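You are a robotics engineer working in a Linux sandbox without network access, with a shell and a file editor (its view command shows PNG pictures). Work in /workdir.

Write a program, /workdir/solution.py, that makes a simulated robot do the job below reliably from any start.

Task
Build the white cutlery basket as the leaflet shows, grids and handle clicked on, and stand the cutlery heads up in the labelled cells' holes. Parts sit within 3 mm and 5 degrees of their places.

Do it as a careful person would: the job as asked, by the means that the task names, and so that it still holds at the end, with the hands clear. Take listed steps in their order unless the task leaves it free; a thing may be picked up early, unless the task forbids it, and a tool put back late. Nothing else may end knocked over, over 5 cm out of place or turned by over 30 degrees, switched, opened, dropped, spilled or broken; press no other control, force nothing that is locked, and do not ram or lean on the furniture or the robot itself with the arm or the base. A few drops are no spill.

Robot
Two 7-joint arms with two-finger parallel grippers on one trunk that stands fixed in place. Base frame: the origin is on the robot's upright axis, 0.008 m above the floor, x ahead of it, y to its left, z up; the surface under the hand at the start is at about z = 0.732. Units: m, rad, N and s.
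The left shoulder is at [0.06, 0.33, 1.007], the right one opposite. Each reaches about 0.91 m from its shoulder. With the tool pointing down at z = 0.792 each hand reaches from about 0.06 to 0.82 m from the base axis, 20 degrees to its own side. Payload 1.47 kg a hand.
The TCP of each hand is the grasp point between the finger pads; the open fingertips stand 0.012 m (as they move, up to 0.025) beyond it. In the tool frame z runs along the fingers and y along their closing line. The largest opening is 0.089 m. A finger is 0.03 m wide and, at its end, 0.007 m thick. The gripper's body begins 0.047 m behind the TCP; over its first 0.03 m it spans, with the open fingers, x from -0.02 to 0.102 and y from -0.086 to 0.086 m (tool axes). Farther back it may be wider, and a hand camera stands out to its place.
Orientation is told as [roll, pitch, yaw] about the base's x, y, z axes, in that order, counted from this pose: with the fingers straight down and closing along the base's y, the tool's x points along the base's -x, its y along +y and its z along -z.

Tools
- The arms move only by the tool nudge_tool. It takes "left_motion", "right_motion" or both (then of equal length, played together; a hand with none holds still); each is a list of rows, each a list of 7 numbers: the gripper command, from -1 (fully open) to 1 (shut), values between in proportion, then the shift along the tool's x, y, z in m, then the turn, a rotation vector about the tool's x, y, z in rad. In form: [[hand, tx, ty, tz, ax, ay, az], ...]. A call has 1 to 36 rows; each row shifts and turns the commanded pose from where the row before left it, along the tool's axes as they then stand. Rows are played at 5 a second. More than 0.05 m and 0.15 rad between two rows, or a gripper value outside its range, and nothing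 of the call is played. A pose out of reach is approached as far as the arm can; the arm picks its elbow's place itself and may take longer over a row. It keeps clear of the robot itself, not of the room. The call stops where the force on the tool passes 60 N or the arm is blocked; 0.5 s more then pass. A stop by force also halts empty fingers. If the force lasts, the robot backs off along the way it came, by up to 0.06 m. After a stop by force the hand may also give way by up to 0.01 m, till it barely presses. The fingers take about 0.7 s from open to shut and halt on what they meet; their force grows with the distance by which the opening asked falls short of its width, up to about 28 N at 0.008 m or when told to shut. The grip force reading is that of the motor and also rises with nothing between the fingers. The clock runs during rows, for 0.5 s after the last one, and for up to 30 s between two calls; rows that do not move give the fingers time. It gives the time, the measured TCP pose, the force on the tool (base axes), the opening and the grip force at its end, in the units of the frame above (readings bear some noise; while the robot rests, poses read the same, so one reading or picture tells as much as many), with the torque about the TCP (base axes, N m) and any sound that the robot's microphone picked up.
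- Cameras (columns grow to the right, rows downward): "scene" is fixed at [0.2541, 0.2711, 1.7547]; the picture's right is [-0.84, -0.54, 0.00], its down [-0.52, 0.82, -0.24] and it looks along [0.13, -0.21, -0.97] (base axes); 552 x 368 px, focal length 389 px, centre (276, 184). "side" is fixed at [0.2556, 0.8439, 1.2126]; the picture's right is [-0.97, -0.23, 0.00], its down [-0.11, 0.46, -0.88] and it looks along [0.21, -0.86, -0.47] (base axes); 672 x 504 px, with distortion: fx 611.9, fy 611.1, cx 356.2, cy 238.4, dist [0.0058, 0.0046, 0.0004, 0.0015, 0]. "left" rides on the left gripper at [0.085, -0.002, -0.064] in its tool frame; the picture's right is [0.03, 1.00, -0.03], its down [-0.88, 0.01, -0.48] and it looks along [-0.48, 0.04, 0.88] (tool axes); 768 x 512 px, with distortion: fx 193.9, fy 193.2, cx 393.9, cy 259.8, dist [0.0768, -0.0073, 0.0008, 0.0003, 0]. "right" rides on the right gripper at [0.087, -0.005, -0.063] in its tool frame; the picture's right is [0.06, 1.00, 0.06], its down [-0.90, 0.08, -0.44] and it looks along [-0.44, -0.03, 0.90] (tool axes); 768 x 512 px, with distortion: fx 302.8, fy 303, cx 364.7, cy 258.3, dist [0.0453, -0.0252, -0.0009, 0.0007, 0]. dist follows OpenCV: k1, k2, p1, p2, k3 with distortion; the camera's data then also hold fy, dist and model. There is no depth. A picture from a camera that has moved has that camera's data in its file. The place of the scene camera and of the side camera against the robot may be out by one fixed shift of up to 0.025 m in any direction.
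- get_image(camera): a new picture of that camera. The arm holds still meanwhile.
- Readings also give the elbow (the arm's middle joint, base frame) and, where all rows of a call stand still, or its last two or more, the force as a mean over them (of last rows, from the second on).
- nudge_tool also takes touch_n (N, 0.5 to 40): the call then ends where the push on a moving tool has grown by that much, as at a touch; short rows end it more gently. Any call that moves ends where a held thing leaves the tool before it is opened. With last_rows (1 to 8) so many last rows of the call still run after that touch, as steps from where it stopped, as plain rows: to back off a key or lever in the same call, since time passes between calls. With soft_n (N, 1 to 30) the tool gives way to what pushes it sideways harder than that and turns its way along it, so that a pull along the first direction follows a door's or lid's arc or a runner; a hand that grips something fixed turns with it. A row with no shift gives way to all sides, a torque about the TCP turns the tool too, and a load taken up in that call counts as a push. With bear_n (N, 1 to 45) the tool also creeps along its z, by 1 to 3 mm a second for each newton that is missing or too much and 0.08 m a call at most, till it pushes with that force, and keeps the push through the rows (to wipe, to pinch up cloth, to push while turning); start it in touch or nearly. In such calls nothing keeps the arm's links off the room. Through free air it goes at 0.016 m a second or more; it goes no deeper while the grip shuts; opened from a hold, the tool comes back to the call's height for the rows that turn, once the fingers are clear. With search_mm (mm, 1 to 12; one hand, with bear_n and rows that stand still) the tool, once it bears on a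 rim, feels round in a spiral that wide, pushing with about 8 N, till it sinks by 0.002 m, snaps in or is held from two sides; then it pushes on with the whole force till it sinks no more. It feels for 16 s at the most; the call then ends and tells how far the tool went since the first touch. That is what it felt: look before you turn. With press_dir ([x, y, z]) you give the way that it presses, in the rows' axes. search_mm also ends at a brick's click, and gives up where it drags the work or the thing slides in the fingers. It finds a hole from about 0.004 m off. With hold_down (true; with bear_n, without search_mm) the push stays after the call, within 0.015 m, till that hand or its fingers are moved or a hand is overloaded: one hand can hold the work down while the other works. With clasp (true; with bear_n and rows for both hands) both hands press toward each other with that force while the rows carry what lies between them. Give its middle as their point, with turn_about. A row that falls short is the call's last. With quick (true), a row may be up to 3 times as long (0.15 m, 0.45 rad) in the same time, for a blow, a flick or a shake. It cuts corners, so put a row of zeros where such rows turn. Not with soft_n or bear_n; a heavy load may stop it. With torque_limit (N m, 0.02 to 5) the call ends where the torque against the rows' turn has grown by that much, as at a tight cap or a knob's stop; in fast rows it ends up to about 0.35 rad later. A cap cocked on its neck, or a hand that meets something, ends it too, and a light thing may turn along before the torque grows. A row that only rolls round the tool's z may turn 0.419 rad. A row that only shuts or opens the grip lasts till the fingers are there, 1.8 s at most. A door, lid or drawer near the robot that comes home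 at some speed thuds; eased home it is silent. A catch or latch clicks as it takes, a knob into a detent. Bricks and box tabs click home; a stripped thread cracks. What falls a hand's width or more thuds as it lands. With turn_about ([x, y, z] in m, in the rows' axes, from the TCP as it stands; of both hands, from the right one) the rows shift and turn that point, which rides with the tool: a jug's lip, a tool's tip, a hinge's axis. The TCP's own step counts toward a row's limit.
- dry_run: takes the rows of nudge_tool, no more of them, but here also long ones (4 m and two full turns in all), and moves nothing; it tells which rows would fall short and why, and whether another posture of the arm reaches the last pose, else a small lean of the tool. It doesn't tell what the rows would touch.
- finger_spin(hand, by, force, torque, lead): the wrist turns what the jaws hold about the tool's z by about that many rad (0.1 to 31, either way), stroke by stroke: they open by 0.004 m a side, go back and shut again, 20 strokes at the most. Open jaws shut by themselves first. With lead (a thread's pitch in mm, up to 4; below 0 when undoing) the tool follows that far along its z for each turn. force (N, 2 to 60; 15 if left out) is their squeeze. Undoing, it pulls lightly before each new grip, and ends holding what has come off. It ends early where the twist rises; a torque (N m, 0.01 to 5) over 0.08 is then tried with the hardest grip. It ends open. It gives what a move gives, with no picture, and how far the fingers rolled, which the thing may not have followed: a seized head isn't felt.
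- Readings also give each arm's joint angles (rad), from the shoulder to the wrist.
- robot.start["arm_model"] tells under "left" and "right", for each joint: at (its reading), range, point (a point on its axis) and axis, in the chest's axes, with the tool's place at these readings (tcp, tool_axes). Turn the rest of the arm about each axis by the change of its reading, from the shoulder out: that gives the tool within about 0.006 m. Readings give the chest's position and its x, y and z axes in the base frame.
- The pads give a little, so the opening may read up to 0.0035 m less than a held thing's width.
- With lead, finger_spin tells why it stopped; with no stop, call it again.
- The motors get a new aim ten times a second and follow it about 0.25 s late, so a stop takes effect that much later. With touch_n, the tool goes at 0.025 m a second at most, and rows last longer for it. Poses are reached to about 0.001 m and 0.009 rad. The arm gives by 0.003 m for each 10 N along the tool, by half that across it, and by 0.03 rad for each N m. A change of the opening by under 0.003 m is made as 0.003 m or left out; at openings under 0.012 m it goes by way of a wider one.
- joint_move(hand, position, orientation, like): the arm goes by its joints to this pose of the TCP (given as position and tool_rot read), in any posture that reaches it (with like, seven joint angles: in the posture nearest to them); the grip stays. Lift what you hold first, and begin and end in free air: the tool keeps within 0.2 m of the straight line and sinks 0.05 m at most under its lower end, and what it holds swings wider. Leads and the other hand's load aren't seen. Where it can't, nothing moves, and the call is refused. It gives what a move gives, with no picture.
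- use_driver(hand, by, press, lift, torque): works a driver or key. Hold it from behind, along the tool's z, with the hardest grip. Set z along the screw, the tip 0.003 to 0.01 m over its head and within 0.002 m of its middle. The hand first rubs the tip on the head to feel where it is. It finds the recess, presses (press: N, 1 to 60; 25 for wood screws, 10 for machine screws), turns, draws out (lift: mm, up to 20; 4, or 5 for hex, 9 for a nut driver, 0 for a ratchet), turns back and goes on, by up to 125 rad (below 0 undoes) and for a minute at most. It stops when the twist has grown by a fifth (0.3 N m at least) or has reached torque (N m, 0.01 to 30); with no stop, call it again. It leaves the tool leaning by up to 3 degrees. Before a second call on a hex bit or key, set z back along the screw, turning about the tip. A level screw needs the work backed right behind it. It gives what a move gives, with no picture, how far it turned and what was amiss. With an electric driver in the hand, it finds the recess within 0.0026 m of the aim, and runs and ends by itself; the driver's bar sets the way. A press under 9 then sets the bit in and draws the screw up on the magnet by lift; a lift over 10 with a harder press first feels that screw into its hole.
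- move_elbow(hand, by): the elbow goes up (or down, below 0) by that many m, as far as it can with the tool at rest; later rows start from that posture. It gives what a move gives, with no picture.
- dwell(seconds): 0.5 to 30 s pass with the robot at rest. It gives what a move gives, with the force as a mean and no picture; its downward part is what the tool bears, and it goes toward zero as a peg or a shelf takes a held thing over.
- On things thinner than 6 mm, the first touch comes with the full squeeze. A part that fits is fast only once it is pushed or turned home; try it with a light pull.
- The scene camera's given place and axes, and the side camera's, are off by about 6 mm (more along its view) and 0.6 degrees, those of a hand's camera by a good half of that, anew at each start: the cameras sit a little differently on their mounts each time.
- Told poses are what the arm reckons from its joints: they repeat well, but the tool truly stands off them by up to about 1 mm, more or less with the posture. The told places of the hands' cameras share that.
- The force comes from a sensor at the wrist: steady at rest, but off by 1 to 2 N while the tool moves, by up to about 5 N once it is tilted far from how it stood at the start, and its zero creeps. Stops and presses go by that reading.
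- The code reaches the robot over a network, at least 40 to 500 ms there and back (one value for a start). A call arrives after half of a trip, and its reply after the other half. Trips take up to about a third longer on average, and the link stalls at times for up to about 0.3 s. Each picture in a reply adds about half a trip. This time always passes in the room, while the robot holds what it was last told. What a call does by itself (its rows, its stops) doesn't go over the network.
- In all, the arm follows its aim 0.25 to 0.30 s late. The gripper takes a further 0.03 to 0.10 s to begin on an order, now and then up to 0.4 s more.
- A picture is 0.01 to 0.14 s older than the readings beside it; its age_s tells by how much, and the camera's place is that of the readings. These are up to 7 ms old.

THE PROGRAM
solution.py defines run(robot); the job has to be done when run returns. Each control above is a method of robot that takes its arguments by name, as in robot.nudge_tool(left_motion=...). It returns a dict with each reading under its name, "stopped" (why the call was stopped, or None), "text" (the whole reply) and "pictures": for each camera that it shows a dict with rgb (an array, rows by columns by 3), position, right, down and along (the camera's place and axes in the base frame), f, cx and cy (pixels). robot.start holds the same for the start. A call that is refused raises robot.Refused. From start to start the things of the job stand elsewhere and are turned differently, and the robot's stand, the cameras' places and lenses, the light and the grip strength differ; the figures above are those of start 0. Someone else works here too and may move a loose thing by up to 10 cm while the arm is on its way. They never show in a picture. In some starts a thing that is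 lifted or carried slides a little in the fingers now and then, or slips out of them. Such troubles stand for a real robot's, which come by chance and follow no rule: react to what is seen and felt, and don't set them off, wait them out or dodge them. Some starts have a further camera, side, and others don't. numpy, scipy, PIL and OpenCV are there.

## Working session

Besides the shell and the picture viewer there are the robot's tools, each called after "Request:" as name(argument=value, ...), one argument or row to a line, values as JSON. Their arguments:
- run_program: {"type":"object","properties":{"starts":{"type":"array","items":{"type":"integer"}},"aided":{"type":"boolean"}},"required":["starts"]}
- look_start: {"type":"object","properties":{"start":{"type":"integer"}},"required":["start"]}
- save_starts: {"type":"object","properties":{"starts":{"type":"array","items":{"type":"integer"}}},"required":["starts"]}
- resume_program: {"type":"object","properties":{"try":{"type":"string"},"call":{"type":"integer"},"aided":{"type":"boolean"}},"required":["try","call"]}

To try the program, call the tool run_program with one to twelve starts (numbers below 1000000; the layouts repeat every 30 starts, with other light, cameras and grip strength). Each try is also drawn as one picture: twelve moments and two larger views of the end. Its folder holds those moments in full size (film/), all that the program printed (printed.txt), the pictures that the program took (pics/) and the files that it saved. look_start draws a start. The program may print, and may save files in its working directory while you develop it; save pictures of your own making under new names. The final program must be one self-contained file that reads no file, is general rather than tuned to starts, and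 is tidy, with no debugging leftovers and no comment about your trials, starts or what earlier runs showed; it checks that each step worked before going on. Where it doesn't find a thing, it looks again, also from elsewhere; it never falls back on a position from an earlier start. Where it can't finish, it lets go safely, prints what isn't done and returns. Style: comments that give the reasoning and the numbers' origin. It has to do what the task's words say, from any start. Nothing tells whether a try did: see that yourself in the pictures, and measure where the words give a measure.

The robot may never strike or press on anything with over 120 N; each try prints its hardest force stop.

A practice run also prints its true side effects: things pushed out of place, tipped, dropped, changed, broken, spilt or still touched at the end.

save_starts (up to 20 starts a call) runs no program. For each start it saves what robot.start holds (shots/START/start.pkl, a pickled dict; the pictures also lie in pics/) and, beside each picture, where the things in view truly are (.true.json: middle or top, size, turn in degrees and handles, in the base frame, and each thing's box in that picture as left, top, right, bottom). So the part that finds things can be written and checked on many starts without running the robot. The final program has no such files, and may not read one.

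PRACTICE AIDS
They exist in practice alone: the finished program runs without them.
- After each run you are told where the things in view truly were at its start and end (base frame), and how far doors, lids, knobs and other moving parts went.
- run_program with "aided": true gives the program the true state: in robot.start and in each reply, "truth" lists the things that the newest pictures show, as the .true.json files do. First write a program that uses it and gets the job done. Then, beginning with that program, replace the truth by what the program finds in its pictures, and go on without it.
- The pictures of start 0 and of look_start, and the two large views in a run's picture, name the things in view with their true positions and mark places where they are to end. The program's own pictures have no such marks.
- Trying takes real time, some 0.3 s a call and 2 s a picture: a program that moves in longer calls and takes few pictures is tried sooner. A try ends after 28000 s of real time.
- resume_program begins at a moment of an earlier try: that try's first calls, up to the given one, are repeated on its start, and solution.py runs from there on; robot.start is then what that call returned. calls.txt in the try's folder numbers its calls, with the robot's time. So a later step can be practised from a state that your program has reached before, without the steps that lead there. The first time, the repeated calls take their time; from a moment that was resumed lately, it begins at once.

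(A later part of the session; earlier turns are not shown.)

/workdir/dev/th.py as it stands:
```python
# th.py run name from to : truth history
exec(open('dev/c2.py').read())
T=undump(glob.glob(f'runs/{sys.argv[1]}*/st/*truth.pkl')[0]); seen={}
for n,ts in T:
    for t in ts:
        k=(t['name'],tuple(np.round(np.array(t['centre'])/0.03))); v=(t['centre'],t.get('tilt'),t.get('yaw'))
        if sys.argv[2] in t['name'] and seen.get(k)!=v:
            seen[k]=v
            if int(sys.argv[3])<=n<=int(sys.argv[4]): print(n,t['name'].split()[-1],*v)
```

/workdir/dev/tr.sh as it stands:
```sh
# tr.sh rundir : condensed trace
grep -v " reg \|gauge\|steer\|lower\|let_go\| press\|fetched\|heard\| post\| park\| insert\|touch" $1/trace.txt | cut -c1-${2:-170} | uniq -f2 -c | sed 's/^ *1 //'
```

```bash
cd /workdir && bash dev/tr.sh runs/029_start2 190 | head -70
```

```text
60 106s calib 8 10 [437.43  65.74 742.06] k 0.9956 0.98 cpu 10.53
60 106s search 18 {'grid': 3, 'handle': 1, 'fork': 2, 'spoon': 2, 'teaspoon': 2, 'divider': 2} -> 12 cpu 14.12
60 106s PLAN divider left cost 0.0 at [-38.1 172.7   0.3] tilt0 yaw-179 open 31.98 to [ 0.  42.1  3.7] tilt0 yaw1 h 0.0 cpu 0.2
86 184s PLAN divider left cost 0.0 at [-38.4 214.    0.1] tilt1 yaw-179 open 31.98 to [  0.  -42.1   3.7] tilt0 yaw-179 h 0.0 cpu 0.17
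100 210s !! nudge_tool {'stopped': 'stopped in row 4 (left hand): the held thing left the tool; the commanded pose is now the measured one'}
100 210s TROUBLE the divider left the left hand teal 86:148; grey 83:59/82:66/77:85;
      3 110 227s REFUSED joint_move left it found no way there; nothing moved
117 241s search 4 {'divider': 1} -> 11 cpu 3.94
      2 129 266s REFUSED joint_move left it found no way there; nothing moved
132 272s !! nudge_tool {'stopped': "stopped in row 3 (left hand): the arm was blocked (arm near the robot's body); the commanded pose is now the measured one"}
132 272s TROUBLE the left hand was stopped on its way up grey 0:12/3:14/1:44/9:49; grey 0:5/13:9/1:62/4:58;
132 272s search 3 {'divider': 1} -> 12 cpu 1.73
132 272s PLAN none 1 cpu 0.2
132 272s PLAN none 1 cpu 0.21
132 272s PLAN none 1 cpu 0.2
132 272s PLAN grid left cost 0.6 at [-14.  273.5   0.3] tilt1 yaw15 open 67.37 to [-124.4    0.     0. ] tilt0 yaw-179 h 0.0 cpu 0.14
160 342s PLAN none 1 cpu 0.19
      2 160 342s PLAN none 1 cpu 0.18
160 342s PLAN none 1 cpu 0.75
160 342s PLAN none 1 cpu 0.73
160 342s PLAN handle left cost 0.0 at [ 70.6 247.7  -0.1] tilt0 yaw22 open 39.35 to [-124.4  -79.6    0. ] tilt0 yaw-89 h 0.0 cpu 0.16
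      2 164 353s REFUSED joint_move right it found no way there; nothing moved
187 405s PLAN divider left cost 1.19 at [ 49.4 210.2  22.9] tilt90 yaw179 open 9.98 to [  0.  -42.1   3.7] tilt0 yaw-179 h 35.0 cpu 0.31
216 469s  finish left 0.0 0 cpu 0.05
222 486s push_home divider True
222 486s PLAN grid left cost 0.0 at [-124.7   -0.1    0.8] tilt0 yaw-179 open 79.37 to [ 0.  84.1 74.8] tilt0 yaw-179 h 0.0 cpu 0.39
256 554s locate grid [ 0.3 -0.3  1.3] [ 0.3 -0.1  0.1] 84:168/91:120 ('true', 0, 0) cpu 0.21
256 554s  finish left 0.0 0 cpu 0.03
269 582s push_home grid True
271 582s locate grid [-0.  -0.9 -0.2] [-0.5 -0.1  0.3] 91:165/88:109 ('true', 0, 0) cpu 0.22
271 582s PLAN grid left cost 0.0 at [-136.3  129.3    0.2] tilt1 yaw6 open 79.37 to [-0.  -0.  74.8] tilt0 yaw-179 h 0.0 cpu 1.04
307 655s locate grid [0.  0.3 1.3] [-0.2  0.  -0.1] 91:144/90:133 ('true', 0, 0) cpu 0.23
307 655s  finish left 0.0 0 cpu 0.03
320 681s push_home grid True
322 681s locate grid [-0.   0.  -0.2] [-0.4 -0.1  0.1] 93:165/92:122 ('true', 0, 0) cpu 0.23
322 681s PLAN grid left cost 0.31 at [-121.8  236.2    0.3] tilt0 yaw-153 open 79.37 to [  0.  -84.1  74.8] tilt0 yaw1 h 0.0 cpu 1.52
357 757s locate grid [-0.1  0.8  2. ] [-0.2  0.4 -0.1] 92:134/88:140 ('true', 0, 0) cpu 0.24
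357 757s  finish left 0.0 0 cpu 0.03
370 784s push_home grid True
372 784s locate grid [ 0.6 -0.9  0.7] [-0.9  0.   0.4] 92:165/85:124 ('true', 0, 0) cpu 0.26
372 784s PLAN handle right cost 0.0 at [-124.8  -79.8    5.2] tilt0 yaw-89 open 39.35 to [32.7  0.  45.6] tilt0 yaw1 h 0.0 cpu 0.14
407 856s locate handle [-0.2 -0.4  0.4] [0.1 0.  0. ] 90:93/70:99 ('true', 0, 0) cpu 0.37
407 856s  finish left 0.0 43.81 cpu 0.05
407 856s PLAN fork right cost 0.0 at [-145.4 -166.1   17.3] tilt90 yaw-179 open 27.15 to [  0.  104.6   3.7] tilt0 yaw-179 h 39.0 cpu 1.7
436 914s locate fork [ 1.1  0.  -1.1] [-0.   0.5  5.7] 88:56/87:72 ('true', 0, 0) cpu 0.94
436 914s  finish left 0.0 43.81 cpu 0.05
     23 450 951s REFUSED joint_move left it found no way there; nothing moved
473 999s TROUBLE no free way for the left hand blue 56:53/45:70; blue 67:55/44:71;
475 999s locate fork [ 0.7 -0.2 -1.4] [-0.7  0.7 -1.8] 75:44/85:35 ('true', 0, 0) cpu 0.91
475 999s  finish left 0.0 43.81 cpu 0.05
475 999s PLAN fork right cost 0.0 at [-144.5 -274.8   17.5] tilt90 yaw-179 open 27.15 to [ 0.  63.6  3.7] tilt0 yaw-179 h 39.0 cpu 2.02
508 1066s locate fork [ 0.9 -0.2 -0.9] [0.  0.4 6.7] 82:49/87:72 ('true', 0, 3) cpu 0.97
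508 1066s  finish left 0.0 43.81 cpu 0.05
     23 523 1103s REFUSED joint_move left it found no way there; nothing moved
550 1157s TROUBLE no free way for the left hand blue 48:46/44:71; blue 61:39/41:72;
552 1157s locate fork [-0.2 -0.5 -1.7] [-0.5  0.7 -3.2] 81:37/86:52 ('true', 0, 0) cpu 0.95
552 1157s  finish left 0.0 43.81 cpu 0.05
552 1157s PLAN spoon right cost 0.12 at [-144.9 -202.7   17.5] tilt90 yaw-179 open 27.15 to [ 0.  20.5  3.7] tilt0 yaw-179 h 39.0 cpu 3.08
584 1222s locate spoon [ 0.2  0.6 -0.7] [-0.3  0.  -0.7] 76:49/90:78 ('true', 0, 0) cpu 1.1
584 1222s  finish left 0.0 43.81 cpu 0.05
     23 597 1258s REFUSED joint_move left it found no way there; nothing moved
624 1312s TROUBLE no free way for the left hand red 51:47/32:78; red 53:37/37:77;
626 1312s locate spoon [-0.1 -0.2  1.5] [  8.4  -1.6 -29.9] 63:31/67:55 ('true', 0, 0) cpu 0.96
626 1312s  finish left 0.0 43.81 cpu 0.05
641 1344s locate spoon [-0.8 -0.5 -0.1] [-7.6 -1.4  1.5] 71:68/62:61 ('true', 8, 0) cpu 1.0
641 1344s  finish left 0.0 43.81 cpu 0.05
655 1375s locate spoon [-0.   0.5  0.9] [-1.4  0.7  1.4] 89:70/60:60 ('true', 2, 0) cpu 1.03
655 1375s  finish left 0.0 43.81 cpu 0.1
655 1375s PLAN spoon right cost 0.0 at [-144.9 -311.2   17.7] tilt90 yaw-179 open 27.15 to [  0.  -20.5   3.7] tilt0 yaw-179 h 43.0 cpu 2.47
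684 1437s locate spoon [ 0.4  0.9 -0.8] [ 0.5 -1.4 11.5] 81:49/86:47 ('true', 0, 10) cpu 1.1
```

```bash
cd /workdir && awk '$1>=240 && $1<=272' runs/029_start2/trace.txt | cut -c1-260; cat src/b_kin.py
```

```text
240 522s  reg 69:80/86:254 [-0.26  0.62  0.33] [ 0.1  0.4 -0.3] [-0.1 -0.5  0. ]
240 522s gauge [-0.79 -1.31 20.88] r[-0.2 -0.1 -0.1] F[ 0.   0.1 -0.3] gap51.2 slid [1.5 0.2 4.1] [-0.2  0.2  0.1] 79:159/91:121 1 cpu 0.22
241 525s  steer [ 0.23 -0.33 14.88] r[-0.2 -0.1 -0.1] F[ 0.1  0.2 -0.1] gap51.2 
243 533s  lower [-0.29  0.04  1.17] r[ 0.1 -0.   0. ] F[0.1 0.3 0.5] gap51.2 False
244 534s  lower [-0.46  0.11  1.07] r[0.  0.1 0. ] F[-0.2  0.4  2.6] gap51.2 True
251 547s  press 4.0[-3.  1.  9.] 3.8[-3.  1. 14.] 3.7[-4.  2. 20.] 3.4[-3.  2. 24.] 2.4[-2.  2. 25.] -3.3[ 1. -0. 15.] -3.1[0. 0. 1.]
254 554s  let_go [-0.76  0.44 -6.14] r[0.6 1.  0. ] F[ 0.3  0.2 -0.3] gap61.7 
254 554s  insert [-0.76  0.44 -6.14] r[0.6 1.  0. ] F[ 0.3  0.2 -0.3] gap61.7 False
256 554s  reg 71:128/90:220 [0.32 0.08 0.11] [ 0.1  0.2 -0.2] [-0.2 -0.2  0.1]
256 554s locate grid [ 0.3 -0.3  1.3] [ 0.3 -0.1  0.1] 84:168/91:120 ('true', 0, 0) cpu 0.21
256 554s  finish left 0.0 0 cpu 0.03
267 579s !! nudge_tool {'heard': 'snap'}
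268 581s  press 5.6[-1.  0.  6.] 5.5[-2.  1. 11.] 5.3[-3.  2. 16.] 5.2[-1.  1. 20.] 5.1[-4.  2. 26.] 5.1[-4.  2. 27.] 4.4[-3.  3. 24.]* 4.7[-0.  0.  0.]*
269 582s push_home grid True
271 582s  reg 82:317/91:222 [ 0.51 -0.38 -0.07] [0.  0.4 0. ] [-0.1 -0.5  0.1]
271 582s locate grid [-0.  -0.9 -0.2] [-0.5 -0.1  0.3] 91:165/88:109 ('true', 0, 0) cpu 0.22
271 582s PLAN grid left cost 0.0 at [-136.3  129.3    0.2] tilt1 yaw6 open 79.37 to [-0.  -0.  74.8] tilt0 yaw-179 h 0.0 cpu 1.04
# ----------------------------------------------------------------------------------------------
# Arm geometry
# ----------------------------------------------------------------------------------------------

class Linkage:
    """One arm's joints (axes z y z y z y z when all read zero), with a closed-form inverse."""

    def __init__(self, model, chest):
        T, points, axes = np.eye(4), [], []
        for axis, point, angle in zip(model["axis"], model["point"], model["at"]):
            axes.append(T[:3, :3] @ axis)
            points.append(apply(T, point))
            T = T @ about(point, turn(unit(np.array(axis)), -angle))
        self.shoulder = points[1] + chest
        self.upper, self.fore = points[3] - points[1], points[5] - points[3]
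        self.wrist = apply(T, model["tcp"]) - points[5]
        self.sign = np.round(np.sum(axes, axis=1))
        self.low, self.high = np.array(model["range"]).T

    def forward(self, q):
        """For rows of joint angles: tool poses, and balls (points, radii) that wrap the links."""
        q = np.atleast_2d(q) * self.sign
        frames = list(itertools.accumulate(
            (rot(q[:, [i]] * (EY if i % 2 else EZ)) for i in range(7)), np.matmul))
        elbow = self.shoulder + frames[2] @ self.upper
        wrist = elbow + frames[3] @ self.fore
        tool = np.tile(np.eye(4), (len(q), 1, 1))
        tool[:, :3, :3], tool[:, :3, 3] = frames[6] @ rot(EZ * np.pi), wrist + frames[5] @ self.wrist
        # The forearm starts about 0.1 m to the right of the elbow and curves in toward the wrist.
        balls = [elbow, elbow + frames[3] @ [0, -0.1, 0], elbow + frames[3] @ [-0.06, -0.09, 0.12],
                 wrist - frames[3] @ [0, 0, 0.11], wrist, wrist + frames[4] @ [0, 0.06, 0],
                 tool[:, :3, 3] - 0.25 * tool[:, :3, 2], tool[:, :3, 3] - 0.17 * tool[:, :3, 2]]
        return tool, np.stack(balls, 1), np.array([0.06, 0.05, 0.04, 0.05, 0.05, 0.045, 0.05, 0.045])

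    def inverse(self, T, margin=0.12):
        """All postures that reach T, this far inside the joint limits; the last joint is swept."""
        q7 = np.tile(np.arange(-3.0, 3.0, 0.02), 2)
        branch = np.repeat([1, -1], len(q7) // 2)
        hand = T[:3, :3] @ rot(-(q7 + np.pi)[:, None] * EZ)
        reach = T[:3, 3] - hand @ self.wrist - self.shoulder
        a, b = norm(self.upper), norm(self.fore)
        bend = np.arccos(np.clip((norm(reach) ** 2 - a * a - b * b) / (2 * a * b), -1, 1))
        q4 = bend + np.arctan2(self.upper[0], self.upper[2]) - np.arctan2(self.fore[0], self.fore[2])
        knee = rot(q4[:, None] * EY)
        # Swing the bent arm onto the wrist, then about that line till joints 5 and 6 are square.
        own, line = unit(self.upper + knee @ self.fore), unit(reach)
        swing = rot(unit(np.cross(own, line)) * np.arccos(np.clip(np.sum(own * line, 1), -1, 1))[:, None])
        fore, pin = (swing @ knee)[:, :, 2], hand[:, :, 1]
        c = np.sum(fore * line, 1) * np.sum(pin * line, 1)
        u, v = np.sum(fore * pin, 1) - c, np.sum(np.cross(line, fore) * pin, 1)
        ratio = -c / np.maximum(np.hypot(u, v), 1e-9)
        upper = rot(line * (np.arctan2(v, u) + branch * np.arccos(np.clip(ratio, -1, 1)))[:, None]) @ swing
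        rest = (upper @ knee).transpose(0, 2, 1) @ hand
        q = np.stack([np.arctan2(upper[:, 1, 2], upper[:, 0, 2]), np.arccos(np.clip(upper[:, 2, 2], -1, 1)),
                      np.arctan2(upper[:, 2, 1], -upper[:, 2, 0]), q4,
                      np.arctan2(-rest[:, 0, 1], rest[:, 1, 1]), np.arctan2(-rest[:, 2, 0], rest[:, 2, 2]), q7], 1)
        q = q[(abs(ratio) <= 1) & (bend > 2 * margin)]
        twin = q.copy()
        twin[:, :3] = wrap(q[:, :3] * [1, -1, 1] + [np.pi, 0, np.pi])
        q = np.vstack([q, twin]) * self.sign
        return q[np.all((q > self.low + margin) & (q < self.high - margin), axis=1)]
```

View /workdir/runs/029_start2/film.png

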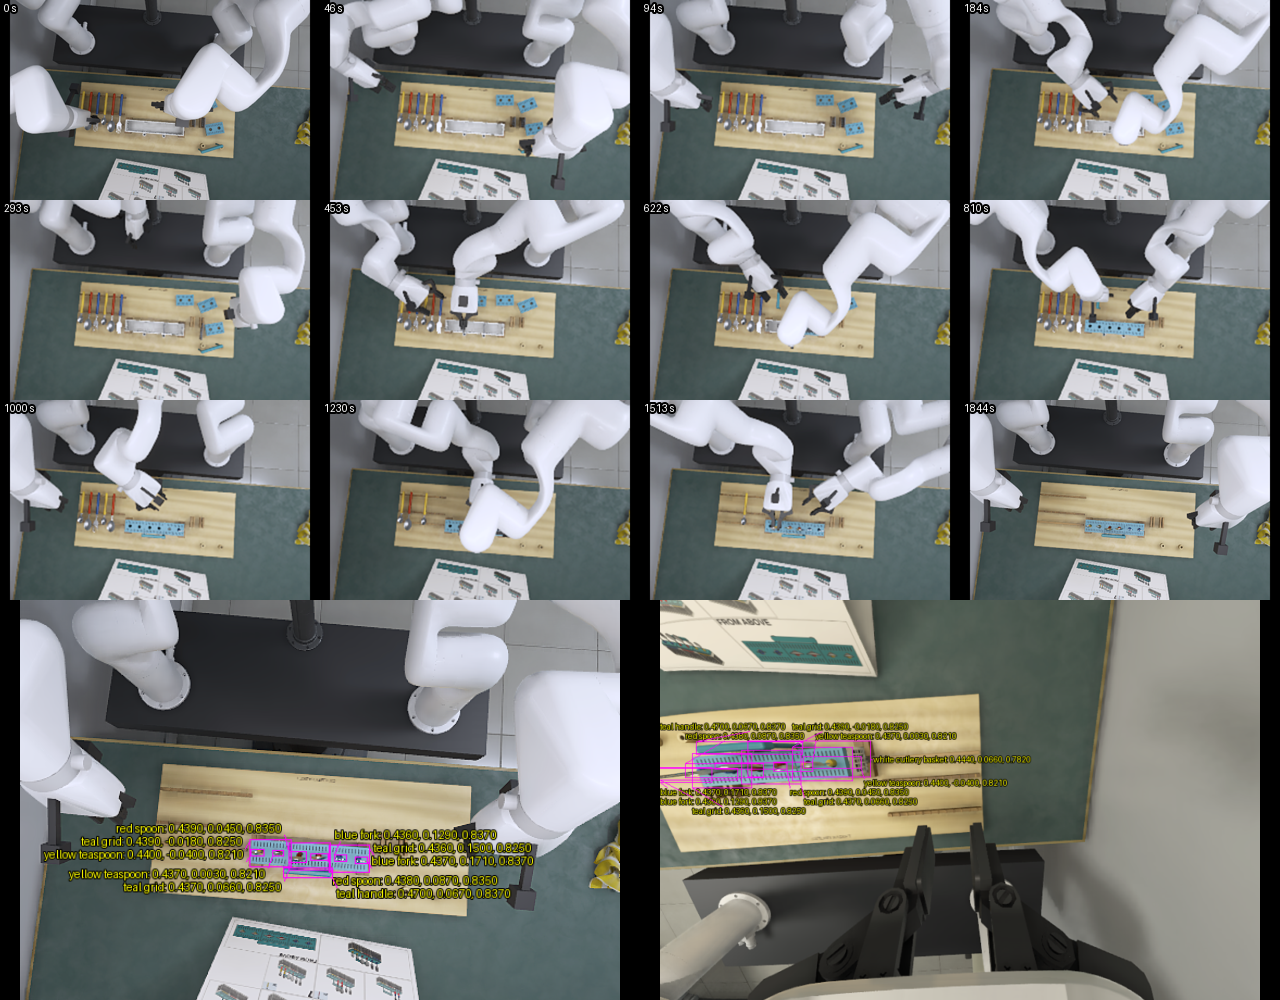

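```bash
cd /workdir && a=$(grep -m1 'PLAN handle' runs/029_start13/trace.txt | cut -d' ' -f1); b=$(grep -m1 'PLAN fork' runs/029_start13/trace.txt | cut -d' ' -f1); awk -v a=$a -v b=$b '$1>=a && $1<=b' runs/029_start13/trace.txt | grep -E 'PLAN|lower|gauge|post|press|TROUB|locate' | cut -c1-150 | head -60
```

```text
205 347s locate grid [ 0.1 -0.2  0.3] [-0.2  0.   0.3] 94:114/95:124 ('true', 0, 0) cpu 0.23
205 347s PLAN handle left cost 0.84 at [ 57.1 278.6   0.5] tilt0 yaw-45 open 39.24 to [32.3  0.  45.2] tilt0 yaw177 h 0.0 cpu 0.32
212 360s  post True [ 65. 100. 225.] cpu 0.22
233 391s gauge [-1.29 -2.04 57.77] r[-0.3 -0.3  1.4] F[ 0.2 -0.1 -0.2] gap11.2 slid [ 3.3  1.5 -0.4] [-1.   0.2 -1.2] 79:114/60:103 43 cpu 1.32
236 394s gauge [-0.18 -0.08 49.92] r[-0.   0.1  0.3] F[-0.1  0.  -0.4] gap11.2 slid [ 3.4  1.4 -0.2] [-1.1  0.3 -1.2] 78:116/64:96 43 cpu 1.24
238 400s  lower [-0.45 -1.19 24.1 ] r[-0.1  0.1  0.3] F[ 0.5  0.6 -0.4] gap11.2 False
241 402s gauge [-0.68 -2.06 52.13] r[-0.6  0.3  0.3] F[ 0.1 -0.2 -0.3] gap11.2 slid [ 3.   1.4 -0.4] [-1.4  0.9 -1.1] 77:118/63:96 43 cpu 1.3
243 408s  lower [-0.49 -1.07 26.11] r[ 0.1  0.1 -0.1] F[ 0.1  0.2 -0.4] gap11.2 False
246 410s gauge [-0.63 -1.79 51.8 ] r[-0.1  0.2 -0.2] F[ 0.2 -0.4 -0.6] gap11.2 slid [ 2.9  1.3 -0.3] [-1.2  1.1 -1. ] 77:118/64:96 43 cpu 1.33
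248 416s  lower [-0.63 -3.3  23.7 ] r[-0.2  0.2  0.3] F[ 0.6  0.2 -0.6] gap11.2 False
251 418s gauge [-0.72 -2.3  50.65] r[1.4 0.1 0.4] F[ 0.2 -0.1 -0.4] gap11.2 slid [ 4.6  1.3 -0.3] [-1.3 -0.4 -1. ] 77:114/68:97 43 cpu 1.33
254 421s gauge [-0.07  1.3  51.22] r[-0.8  0.1  0.4] F[ 0.2 -0.2 -0.7] gap11.2 slid [ 3.3  1.3 -0.4] [-1.4  0.4 -1.1] 75:116/66:94 43 cpu 1.39
257 424s gauge [-0.05  1.98 49.6 ] r[ 0.7 -0.1 -0.1] F[ 0.  -0.3 -0.4] gap11.2 slid [ 5.   1.6 -0.1] [-1.4 -0.4 -1.2] 74:114/67:95 43 cpu 1.33
259 430s  lower [-0.56  2.36 25.02] r[ 0.1  0.  -0. ] F[ 0.1 -0.3  0.5] gap11.2 False
262 432s gauge [-0.02  1.35 51.94] r[-0.9  0.2 -0.1] F[ 0.   0.  -0.3] gap11.2 slid [ 3.4  1.3 -0.3] [-1.4  0.6 -1. ] 76:117/62:94 43 cpu 1.31
265 434s gauge [-1.84  0.42 49.85] r[ 0.1 -0.  -0.2] F[ 0.3 -0.2 -0.5] gap11.2 slid [ 3.1  1.  -0.3] [-1.3  0.5 -1.1] 80:116/61:96 43 cpu 1.29
267 440s  lower [-1.69 -0.18 26.04] r[ 0.1 -0.1 -0.2] F[-0.1  0.2 -0.3] gap11.2 False
270 442s gauge [-1.67 -0.37 51.57] r[-0.2  0.1 -0.2] F[ 0.2 -0.3 -0.7] gap11.2 slid [ 3.   1.1 -0.7] [-1.4  0.8 -1. ] 80:117/59:96 43 cpu 1.37
272 448s  lower [ 0.84  0.23 26.68] r[-0.1 -0.  -0.1] F[ 0.7 -0.3  0.9] gap11.2 False
275 450s gauge [ 0.63  1.12 50.74] r[ 0.6  0.  -0.1] F[ 0.1 -0.2 -0.5] gap11.2 slid [ 3.5  1.4 -0.4] [-1.3  0.2 -0.9] 74:115/61:96 43 cpu 1.49
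277 456s  lower [-2.13 -2.39 23.84] r[-0.2  0.1 -0.1] F[-0.2 -0.1  0.6] gap11.2 False
280 459s gauge [-1.84 -2.54 51.1 ] r[-0.4  0.2 -0. ] F[ 0.2 -0.3 -0.2] gap11.2 slid [ 3.1  1.3 -0.6] [-1.5  0.6 -1. ] 78:116/63:95 43 cpu 1.49
283 462s gauge [ 1.46  2.87 49.47] r[ 0.4  0.  -0.1] F[ 0.2 -0.4 -0.4] gap11.2 slid [ 3.2  1.2 -0.5] [-1.3  0.4 -0.9] 75:115/60:93 43 cpu 1.51
286 464s gauge [ 1.46  2.9  49.49] r[ 0.4  0.  -0.1] F[ 0.2 -0.4 -0.6] gap11.2 slid [ 3.2  1.2 -0.6] [-1.3  0.4 -0.9] 76:115/61:93 43 cpu 1.45
289 467s gauge [ 1.5   2.98 49.44] r[ 0.4 -0.  -0.1] F[ 0.3 -0.2 -0.3] gap11.2 slid [ 3.1  1.2 -0.5] [-1.3  0.4 -0.9] 75:115/61:94 43 cpu 1.39
291 473s  lower [ 1.19  2.46 26.08] r[ 0.  -0.1 -0. ] F[ 1.1 -0.7  0.5] gap11.2 False
294 475s gauge [ 1.52  2.92 50.89] r[ 0.  -0.1  0.1] F[ 0.2 -0.2 -0.8] gap11.2 slid [ 3.3  1.  -0.4] [-1.4  0.4 -0.9] 75:116/57:95 43 cpu 1.42
297 478s gauge [-2.06  1.54 50.14] r[-0.2 -0.1  0.1] F[ 0.2 -0.4 -0.4] gap11.2 slid [ 3.1  1.  -0.2] [-1.4  0.6 -1. ] 80:116/61:95 43 cpu 1.42
300 481s gauge [-2.32  2.32 50.24] r[0.3 0.1 0. ] F[ 0.2 -0.3 -0.4] gap11.2 slid [ 3.2  1.2 -0.5] [-1.3  0.4 -1. ] 81:116/62:96 43 cpu 1.41
303 484s gauge [-2.32  2.18 50.  ] r[0.2 0.1 0. ] F[ 0.2 -0.4 -0.5] gap11.2 slid [ 3.2  1.2 -0.3] [-1.4  0.6 -1. ] 79:117/66:95 43 cpu 1.38
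305 490s  lower [-2.17  2.09 26.4 ] r[ 0.2  0.1 -0. ] F[ 0.4 -0.6  0.4] gap11.2 False
308 492s gauge [-1.95  2.48 50.74] r[0.2 0.1 0. ] F[ 0.1 -0.1 -0.4] gap11.2 slid [ 3.   1.2 -0.4] [-1.4  0.6 -1. ] 80:117/63:95 43 cpu 1.49
311 495s gauge [ 1.52 -1.2  49.33] r[ 0.3  0.1 -0. ] F[ 0.2 -0.2 -0.5] gap11.2 slid [ 3.5  1.2 -0.6] [-1.4  0.5 -1. ] 74:115/57:93 43 cpu 1.4
313 499s  lower [ 1.33 -2.03 42.87] r[-0.1 -0.1 -0. ] F[ 0.1 -0.5 -0.1] gap11.2 False
314 501s TROUBLE the handle did not go in teal 56:104/10:72; teal 35:91/5:158;
320 506s gauge [-2.29 -2.7  57.66] r[-0.5  0.2  1.6] F[ 0.  -0.2 -0.2] gap11.2 slid [ 2.9  1.4 -0.5] [-1.5  0.6 -1. ] 79:116/59:101 43 cpu 1.46
323 509s gauge [ 0.44  0.19 49.35] r[ 0.3  0.1 -0. ] F[ 0.1 -0.1 -0.3] gap11.2 slid [ 3.5  1.3 -0.3] [-1.3  0.4 -0.9] 76:117/61:95 43 cpu 1.46
325 515s  lower [ 0.27  0.06 25.6 ] r[ 0.  -0.2 -0.1] F[ 0.3 -0.3  0.6] gap11.2 False
328 517s gauge [ 0.42 -0.11 51.04] r[-0.1 -0.2  0. ] F[ 0.2  0.1 -0.4] gap11.2 slid [ 3.4  1.2 -0.5] [-1.4  0.4 -1. ] 76:115/60:96 43 cpu 1.44
330 523s  lower [ 0.33 -0.11 25.66] r[-0.  -0.2  0. ] F[ 0.2 -0.1  0.9] gap11.2 False
333 525s gauge [ 0.57  0.06 50.62] r[-0.1 -0.2  0. ] F[ 0.1 -0.2 -0.4] gap11.2 slid [ 3.6  1.2 -0.5] [-1.4  0.4 -1. ] 75:116/59:96 43 cpu 1.42
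335 531s  lower [-0.48 -2.55 23.63] r[-0.1  0.   0.1] F[0.9 0.5 0.5] gap11.2 False
338 533s gauge [-0.33 -2.44 49.7 ] r[ 0.7 -0.2  0.1] F[ 0.2  0.  -0.1] gap11.2 slid [ 4.8  1.4 -0.3] [-1.4 -0.3 -1.1] 74:114/64:96 43 cpu 1.46
341 536s gauge [-0.32  1.34 51.44] r[-0.9  0.1  0.1] F[ 0.2  0.1 -0.3] gap11.2 slid [ 3.1  1.4 -0.2] [-1.4  0.6 -1. ] 76:116/65:94 43 cpu 1.4
344 539s gauge [ 0.4   1.12 50.29] r[-0.6 -0.   0.1] F[-0.1 -0.2 -0.2] gap11.2 slid [3.1 1.3 0.1] [-1.4  1.  -1. ] 73:118/61:93 43 cpu 1.4
346 545s  lower [-0.83  1.29 26.15] r[-0.2  0.3  0.2] F[-0.1 -0.3  0.5] gap11.2 False
349 547s gauge [-1.1   1.91 49.92] r[1.2 0.1 0.1] F[ 0.2  0.  -0.4] gap11.2 slid [ 5.   1.2 -0.2] [-1.4 -0.4 -1.1] 77:113/66:97 43 cpu 1.46
351 554s  lower [-1.9  -1.44 22.74] r[-0.2  0.1  0.2] F[-0.1  0.8  0.3] gap11.2 False
354 556s gauge [-2.   -2.07 52.88] r[-1.1  0.2  0.2] F[ 0.2  0.  -0.3] gap11.2 slid [ 3.3  1.1 -0.3] [-1.3  0.8 -1. ] 77:117/61:95 43 cpu 1.4
357 559s gauge [ 1.79 -0.25 50.54] r[0.2 0.  0.2] F[-0.1  0.1  0.1] gap11.2 slid [ 3.1  1.  -0.5] [-1.3  0.4 -0.9] 71:115/61:95 43 cpu 1.37
359 565s  lower [ 1.28 -0.37 26.1 ] r[-0.1 -0.   0.2] F[ 0.4 -0.1  0.5] gap11.2 False
362 567s gauge [ 0.48 -2.13 51.04] r[-0.9  0.   0.2] F[ 0.3 -0.2  0.1] gap11.2 slid [ 2.7  1.3 -0.4] [-1.5  1.2 -0.9] 75:117/64:93 43 cpu 1.48
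364 573s  lower [-1.65 -2.54 25.24] r[-0.1  0.  -0.3] F[-0.4  0.1  0.3] gap11.2 False
367 575s gauge [-1.51 -1.74 51.45] r[ 0.5 -0.  -0.3] F[ 0.  -0.3 -0.4] gap11.2 slid [ 2.9  1.4 -0.3] [-1.4  0.7 -1. ] 78:117/59:96 43 cpu 1.51
370 578s gauge [ 1.14  1.29 50.02] r[ 0.1  0.2 -0.3] F[ 0.2 -0.2 -0.2] gap11.2 slid [ 3.3  1.3 -0.4] [-1.4  0.4 -0.9] 74:115/60:93 43 cpu 1.46
372 584s  lower [ 0.83  1.77 26.23] r[0.1 0.2 0.2] F[ 0.1 -0.3  0.7] gap11.2 False
375 586s gauge [ 0.99  1.6  51.07] r[-0.1  0.2  0.2] F[ 0.1 -0.1 -0.2] gap11.2 slid [ 3.2  1.3 -0.2] [-1.4  0.7 -0.9] 76:117/61:94 43 cpu 1.46
377 592s  lower [-2.68  0.82 26.27] r[-0.1  0.2  0.2] F[ 0.2 -0.3  0.6] gap11.2 False
380 594s gauge [-2.89  0.69 50.67] r[-0.1  0.1  0.3] F[-0.1 -0.4  0. ] gap11.2 slid [3.2 1.3 0. ] [-1.4  0.6 -1. ] 80:117/65:96 1 cpu 0.26
383 596s gauge [ 1.48 -2.17 49.9 ] r[-0.2  0.2  0.2] F[-0.2 -0.4 -0.3] gap11.2 slid [ 3.2  1.2 -0.3] [-1.4  0.8 -0.9] 72:116/60:93 43 cpu 1.43
```

```bash
cd /workdir && a=$(grep -m1 'PLAN handle' runs/029_start25/trace.txt | cut -d' ' -f1); b=$(grep -m1 'PLAN fork' runs/029_start25/trace.txt | cut -d' ' -f1); awk -v a=$a -v b=$b '$1>=a && $1<=b' runs/029_start25/trace.txt | grep -vE ' reg|steer' | cut -c1-190 | head -30; python3 dev/th.py 029_start25 handle $a $b | head -20
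```

```text
172 366s locate grid [ 0.   0.  -0.7] [-0.7  0.1  0.1] 81:153/96:146 ('true', 0, 0) cpu 0.2
172 366s PLAN none 1 cpu 0.42
172 366s PLAN none 1 cpu 0.42
172 366s PLAN none 1 cpu 0.42
172 366s PLAN none 1 cpu 0.42
172 366s PLAN none 1 cpu 0.72
172 366s PLAN handle left cost 3.0 at [ 45.3 270.7   0.2] tilt0 yaw-17 open 35.39 to [-66.4  -0.    5.9] tilt90 yaw174 h 0.0 cpu 0.36
176 381s  post True [-263.  153.  160.] cpu 0.26
184 398s fetched gap 7.9/7.4 t 90:109 [-0.2  0.1 -0.6]; t  ; t 93:210 [ 0.2 -0.3 -0.9]; t 88:37 ; t 94:199 [-0.2  0.1 -0.9];
189 419s  lower [1.19 0.16 0.26] r[-0.1  0.   0. ] F[0.  0.4 0.4] gap7.9 False
192 426s  let_go [1.19 0.16 0.26] r[-0.1  0.   0. ] F[-0.2  0.3  0.3] gap17.6 
192 426s PLAN grid left cost 0.94 at [-10.3 294.7   0.1] tilt0 yaw-12 open 81.0 to [ -0.  -86.8  77.1] tilt0 yaw174 h 0.0 cpu 0.89
197 441s  post True [ 39. 116. 192.] cpu 0.26
205 460s fetched gap 52.8/53.0 t 91:131 [-0.6  0.4 -0.6]; t 96:152 [-0.1  0.1 -1.4]; t 95:111 [ 0.1 -0.  -1.6];
211 474s gauge [-0.05  0.54 25.25] r[1.3 0.1 0.5] F[-0.1  0.4  0.4] gap52.8 slid [-0.4 -0.2  0. ] [ 0.2  1.3 -0.2] 57:75/92:148 1 cpu 0.22
214 485s  lower [-0.11  0.28  1.14] r[0.2 0.  0.2] F[0.  0.  3.1] gap52.8 True
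215 487s  lower [-0.37  0.25  1.04] r[0.2 0.1 0.2] F[-0.1  0.1  3.9] gap52.8 True
216 489s !! nudge_tool {'heard': 'snap'}
217 490s  press 3.3[-1.  1.  6.]* 3.4[ 0. -0.  1.]*
220 497s  let_go [-0.07  0.62  0.37] r[ 0.5 -0.4  0. ] F[0.  0.  0.7] gap62.7 
220 497s  insert [-0.07  0.62  0.37] r[ 0.5 -0.4  0. ] F[0.  0.  0.7] gap62.7 True
222 497s locate grid [ 0.2 -0.2 -0.7] [-1.  -1.  -0.1] 88:152/87:143 ('true', 0, 0) cpu 0.24
222 497s PLAN handle left cost 3.0 at [-66.4  -0.5   4.4] tilt90 yaw174 open 13.39 to [33.7 -0.  47. ] tilt0 yaw-6 h 5.0 cpu 1.75
227 512s  post True [ -82. -249.  217.] cpu 0.43
235 528s TROUBLE the fingers shut to 0.0 mm, which is not the handle red ; teal 65:208/77:199/70:187;
254 562s search 4 {'handle': 1} -> 12 cpu 1.71
254 562s PLAN handle left cost 3.0 at [-64.8  -7.5   3.8] tilt88 yaw-5 open 17.39 to [33.7 -0.  47. ] tilt0 yaw174 h 5.0 cpu 1.48
258 575s  post True [ 82. 245. 217.] cpu 0.43
266 590s fetched gap 7.7/7.4 t 66:207 [-0.3 -1.  -2.1]; b 93:85 ; r 93:85 ; t 87:206 [-0.4  0.1 -1.5]; b 87:33 ; r  ; t 88:191 [-0.2  0.1 -2. ];
267 593s REFUSED joint_move left it found no way there; nothing moved
184 handle [0.781, 0.301, 0.829] 0 73.0
185 handle [0.781, 0.302, 1.009] 0 73.0
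186 handle [0.591, 0.05, 0.916] 90 -96.0
187 handle [0.591, 0.05, 0.915] 90 -96.0
188 handle [0.591, 0.049, 0.784] 90 -96.0
189 handle [0.592, 0.049, 0.759] 90 -96.0
190 handle [0.591, 0.049, 0.759] 90 -96.0
191 handle [0.592, 0.049, 0.758] 89 -96.0
235 handle [0.592, 0.05, 0.758] 89 -96.0
236 handle [0.591, 0.042, 0.758] 89 -96.0
237 handle [0.59, 0.042, 0.758] 89 -95.0
265 handle [0.59, 0.042, 0.759] 89 -95.0
266 handle [0.589, 0.042, 0.784] 89 -95.0
267 handle [0.59, 0.041, 0.914] 89 -95.0
268 handle [0.673, 0.087, 0.93] 70 178.0
269 handle [0.674, 0.087, 0.93] 70 178.0
270 handle [0.742, 0.033, 0.989] 0 85.0
272 handle [0.742, 0.033, 0.914] 0 85.0
275 handle [0.74, 0.033, 0.903] 0 84.0
278 handle [0.739, 0.034, 0.903] 0 85.0
```

```bash
cd /workdir && cat dev/c2.py | cut -c1-240; cat src/d_view.py
```

```text
exec(open('dev/common.py').read()); exec(open('dev/spy.py').read())
def truth(d):
    f=glob.glob(d+'/st/*truth.pkl'); T={}
    for n,ts in (undump(f[0]) if f else []):
        for t in ts: T[t['name'],tuple(np.round(t['centre'],2))]=t
    return list(T.values())
def drawfit(v,shape,T,others,size=(250,250),pad=12,reach=1.5):
    M=inv(v.T)@T; e=find_edges(v,shape,M,others,reach); P=v.pixels(apply(M,e.points)); A=v.pixels(apply(M,shape.skin if shape.boxes else e.points)); A=A[v.holds(A)]
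    if not len(A): return np.zeros((size[1],size[0],3),'u1')
    lo=np.maximum(A.min(0)-pad,0).astype(int); hi=np.minimum(A.max(0)+pad,v.rgb.shape[1::-1]).astype(int); zoom=min(size[0]/(hi-lo)[0],size[1]/(hi-lo)[1])
    im=cv2.resize(v.rgb[lo[1]:hi[1],lo[0]:hi[0]]*v.camera.gain,None,fx=zoom,fy=zoom,interpolation=cv2.INTER_CUBIC).clip(0,255).astype('u1')
    err=np.sum(P*e.normals,1)-e.places
    for p,a,w,r in zip((P-lo+0.5)*zoom-0.5,err,e.clarity,e.reach): cv2.circle(im,(int(p[0]*16),int(p[1]*16)),18,(255,0,0) if w<=0.2 else (0,255,0) if abs(a)<r/2 else (255,0,255),-1,cv2.LINE_AA,4)
    return im
def centre(p):
    H=max(s.skin[:,2].max() for s,_ in p.bodies()); return apply(p.T,[0,0,H/2])
def fixv(V):
    for v in V:
        if not hasattr(v,'tool'): v.tool=v.blinds[0 if v.hand=='left' else 1][1]
    return V


# ----------------------------------------------------------------------------------------------
# Pictures and model fitting
# ----------------------------------------------------------------------------------------------

# How far a camera's told seat and the told pose of a tool may be out (shift, turn).
SEAT_ERROR = [0.004] * 3 + [0.005] * 3
TOOL_ERROR = [0.0003] * 3 + [0.0007] * 3


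class Camera:
    """What is learnt about a camera during the job: its true seat and how it shows colours."""

    def __init__(self):
        self.fix = np.eye(4)
        self.gain = np.ones(3, np.float32)
        self.wood = self.table = None


def told_place(picture):
    axes = np.column_stack([picture["right"], picture["down"], picture["along"]])
    return pose(picture["position"], rot(rotvec(axes)))


class View:
    """One picture from the hand at `tool`; `blinds` are the hands' (shape, pose) pairs."""

    def __init__(self, picture, camera, tool, blinds):
        self.rgb = np.asarray(picture["rgb"], np.float32)
        self.camera, self.tool, self.blinds = camera, tool, blinds
        self.told = told_place(picture)
        self.focal = np.array([picture["f"], picture.get("fy", picture["f"])], np.float32)
        self.centre = np.array([picture["cx"], picture["cy"]], np.float32) - 0.5
        self.lens = [float(k) for k in picture.get("dist", np.zeros(5))]

    @property
    def T(self):
        return self.told @ self.camera.fix

    def changed(self, **values):
        view = copy.copy(self)
        vars(view).update(values)
        return view

    def pixels(self, points):
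        """Pixels of points in camera axes; far off the picture where the lens model folds back."""
        x, y = (points[..., i] / np.maximum(points[..., 2], 1e-3) for i in (0, 1))
        k1, k2, p1, p2, k3 = self.lens
        r = x * x + y * y
        gain = 1 + r * (k1 + r * (k2 + r * k3))
        uv = np.stack([x * gain + 2 * p1 * x * y + p2 * (r + 2 * x * x),
                       y * gain + p1 * (r + 2 * y * y) + 2 * p2 * x * y], -1) * self.focal + self.centre
        uv[(r > 4) | (1 + r * (3 * k1 + 5 * r * k2) < 0.6)] = -1000
        return uv

    def project(self, points):
        return self.pixels(apply(inv(self.T), points))

    def holds(self, uv, border=2):
        height, width = self.rgb.shape[:2]
        return (abs(uv[..., 0] - width / 2) < width / 2 - border) & (abs(uv[..., 1] - height / 2) < height / 2 - border)

    def shows(self, points, bodies=()):
        """Which points are in the picture and behind neither a hand nor these (shape, pose) pairs."""
        shown = self.holds(self.project(points))
        for shape, T in [*bodies, *self.blinds]:
            shown[shown] = ~shape.hides(apply(inv(T), points[shown]), apply(inv(T), self.T[:3, 3]))
        return shown

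    def depths(self, bodies):
        """For each pixel, how deep (up to 1 m) it sees before a hand or one of the bodies is in the way."""
        height, width = self.rgb.shape[:2]
        bent = (lattice(np.arange(1.5, height, 4), np.arange(1.5, width, 4))[:, ::-1] - self.centre) / self.focal
        rays = cv2.undistortPoints(bent[:, None], np.eye(3), np.array(self.lens))[:, 0]
        ends = apply(self.T, np.column_stack([rays, np.ones(len(rays))]))
        depths = np.min([shape.entry(apply(inv(T), ends), apply(inv(T), self.T[:3, 3]))
                         for shape, T in [*bodies, *self.blinds]], axis=0)
        return cv2.resize(depths.reshape(height // 4, -1).astype(np.float32), (width, height),
                          interpolation=cv2.INTER_NEAREST)

    def colours(self, uv):
        """White-balanced colours at a 2-d array of pixels."""
        return cv2.remap(self.rgb, uv.astype(np.float32), None, cv2.INTER_LINEAR) * self.camera.gain

    def on_level(self, points, z):
        """Where the lines of sight to these points pass the height z."""
        eye = self.T[:3, 3]
        return eye + (points - eye) * ((z - eye[2]) / (points[..., 2:] - eye[2]))


def sample(views, points, bodies=()):
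    """The colours of these points in all the pictures that show them."""
    return np.vstack([view.colours(view.project(points)[None])[0][view.shows(points, bodies)] for view in views])


def excess(rgb, a, b):
    """By what share of the brightest channel one channel tops another."""
    return (rgb[..., a] - rgb[..., b]) / (brightness(rgb) + 10)


def brightness(rgb):
    return np.maximum(np.maximum(rgb[..., 0], rgb[..., 1]), rgb[..., 2])


def tint(rgb, colour, camera):
    """A figure that grows toward the named colour, even where blur mixes it with its surroundings."""
    if colour == "black":
        return -brightness(rgb) / 255
    if colour == "grey":
        return -np.maximum(abs(excess(rgb, 0, 2)), abs(excess(rgb, 1, 0)))
    if colour in ("teal", "blue"):  # weighted by brightness, so that glare and shade leave it alike
        return excess(rgb, 2, 0) * np.sqrt(brightness(rgb) / brightness(camera.wood))
    return excess(rgb, 0, 1 if colour == "red" else 2)


def likeness(rgb, colour, camera):
    """How much a 2-d array of white-balanced colours looks like the named one, from 0 to 1.

    The table is greenish and the wood yellowish, so grey, teal and yellow are judged against them.
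    """
    def hue_near(degrees, spread):
        return ramp(abs((hue - degrees + 180) % 360 - 180), spread + 6, spread - 2)

    if colour == "black":
        return ramp(brightness(rgb), 90, 50)
    hue, saturation, value = cv2.split(cv2.cvtColor(rgb.astype(np.float32), cv2.COLOR_RGB2HSV))
    own, table, wood = (tint(c, colour, camera) for c in (rgb, camera.table, camera.wood))
    if colour == "grey":
        tinged = np.maximum(excess(rgb, 0, 2) / excess(camera.wood, 0, 2),
                            excess(rgb, 1, 0) / excess(camera.table, 1, 0))
        return ramp(tinged, 0.8, 0.4) * ramp(saturation, 0.4, 0.25) * ramp(value / brightness(camera.wood), 1.1, 0.8)
    if colour == "teal":
        return hue_near(187, 23) * ramp(own - max(table, 0.05), 0.04, 0.12)
    if colour == "yellow":
        return hue_near(52, 14) * ramp(own - wood, 0.08, 0.2)
    return hue_near({"blue": 226, "red": 352}[colour], 20) * ramp(saturation, 0.2, 0.38) * ramp(value, 20, 40)


Edges = collections.namedtuple("Edges", "points normals places clarity lengths reach")


def find_edges(view, shape, seen_as, others, reach):
    """Look up to `reach` mm across each visible model edge for the picture's edge.

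    seen_as takes model points into camera axes. For each model point it returns the edge's normal
    in the picture, where along it the edge was found and how clearly (0 to 1), how much the point
    counts (less where points crowd in the picture) and the reach in px.
    """
    eye = inv(seen_as)[:3, 3]
    rows = shape.edges(eye, (view.T @ seen_as)[2, :3])
    rows = rows[~shape.hides(rows[:, :3], eye)]
    rows = rows[view.shows(apply(view.T @ seen_as, rows[:, :3]), others)]
    if len(rows):
        points = apply(seen_as, rows[:, :3])
        reach = np.clip(round(reach * MM * view.focal[0] / np.median(points[:, 2])), 2, 25)
        rows = rows[view.holds(view.pixels(points), reach + 4)]
    if not len(rows):
        return Edges(np.zeros((0, 3)), np.zeros((0, 2)), *np.zeros((4, 0)))
    uv, ahead, outside = (view.pixels(apply(seen_as, rows[:, :3] + 0.1 * MM * d))
                          for d in (0, rows[:, 3:6], rows[:, 6:9]))
    along, look = unit(ahead - uv), rows[:, 9:]
    normals = along[:, ::-1] * [1, -1]
    normals *= np.sign(np.sum(normals * (outside - uv), 1, keepdims=True))
    offsets = np.arange(-reach - 2.5, reach + 2.6, 0.5)
    line = uv[:, None] + offsets[:, None] * normals[:, None]
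    profile = sum(view.colours(line + side * along[:, None]) for side in (-1, 0, 1)) / 3
    slope = profile[:, 4:-6] - profile[:, 6:-4]
    # Blue counts most in brightness: there the white rim differs most from the wood.
    strength = np.where(abs(look) == 1, look * (slope @ [0.3, 0.6, 0.8]), norm(slope))
    score = strength.clip(0)
    if shape.colour:  # colour is more blurred than brightness, so it is read 2.5 px to either side
        like, own = likeness(profile, shape.colour, view.camera), tint(profile, shape.colour, view.camera)
        fitting = np.maximum(like[:, :-10] * (1 - 0.7 * like[:, 10:]), 0.7 * ramp(own[:, :-10] - own[:, 10:], 0.03, 0.15))
        score = np.where(look == OUTLINE, score * fitting, score)
    peak = (strength[:, 1:-1] >= strength[:, :-2]) & (strength[:, 1:-1] > strength[:, 2:])
    score, offsets = score[:, 1:-1] * peak, offsets[6:-6]
    best, row = np.argmax(np.sqrt(score) * np.exp(-(offsets / reach) ** 2), 1), np.arange(len(rows))
    before, top, after = (strength[row, best + i] for i in range(3))
    found = offsets[best] + np.clip(0.25 * (before - after) / np.minimum(before - 2 * top + after, -1e-6), -0.3, 0.3)
    # Grain makes steps of up to 3 grey levels a pixel; from 10 on an edge is certain.
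    return Edges(rows[:, :3], normals, np.sum(normals * uv, 1) + found, ramp(score[row, best], 3, 10),
                 ramp(norm(ahead - uv), 0, 0.12), np.full(len(rows), reach))


def solve(misfit, x, spread, cut, weight=1.0):
    """Robust Gauss-Newton steps on a misfit in px; `spread` is how far from 0 x is expected."""
    spread, here = np.asarray(spread, float), misfit(x)
    slopes = np.stack([misfit(x + 1e-6 * e) - here for e in np.eye(len(x))], 1) / 1e-6
    slopes[norm(slopes) > 1e6] = 0
    for _ in range(5):
        error = misfit(x)
        weighted = slopes.T * (weight / (1 + (error / cut) ** 2) ** 2)
        x = x - np.linalg.solve(weighted @ slopes + np.diag(spread ** -2), weighted @ error + x / spread ** 2)
    return x


def fit_edges(terms, placing, spread, reaches, x=None):
    """Fit the unknowns x so that the models' edges lie on those of the pictures.

    terms are (view, shape, things that may hide it); placing(x) gives each term's matrix from
    model to camera axes. Returns x and, for each term, how many edge points fit and how many showed.
    """
    def misfits(x):
        return [np.sum(term[0].pixels(apply(M, edges.points)) * edges.normals, 1) - edges.places
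                for term, M, edges in zip(terms, placing(x), found)]

    x = np.zeros(len(spread)) if x is None else x
    for reach in reaches:
        found = [find_edges(view, shape, M, others, reach) for (view, shape, others), M in zip(terms, placing(x))]
        x = solve(lambda x: np.concatenate(misfits(x)), x, spread, np.concatenate([e.reach for e in found]) / 2,
                  np.concatenate([e.clarity * e.lengths for e in found]))
    return x, np.array([(e.lengths @ ((abs(error) < e.reach / 2) & (e.clarity > 0.2)), e.lengths.sum())
                        for error, e in zip(misfits(x), found)])


def share(counts):
    """The share of edge points that fit; a few points alone prove little."""
    fitting, showing = np.reshape(counts, (-1, 2)).sum(0)
    return fitting / (showing + 5)


def fit_pose(shape, T, views, others, reaches, spread, pivot):
    """Fit one shape's pose; `spread` is the expected shift and turn of `pivot`, a frame in the shape."""
    seen_as, back = [inv(view.T) @ T @ pivot for view in views], inv(pivot)

    def placing(x):
        move = nudged(x) @ back
        return [M @ move for M in seen_as]

    x, counts = fit_edges([(view, shape, others) for view in views], placing, spread, reaches)
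    return T @ pivot @ nudged(x) @ back, counts
```

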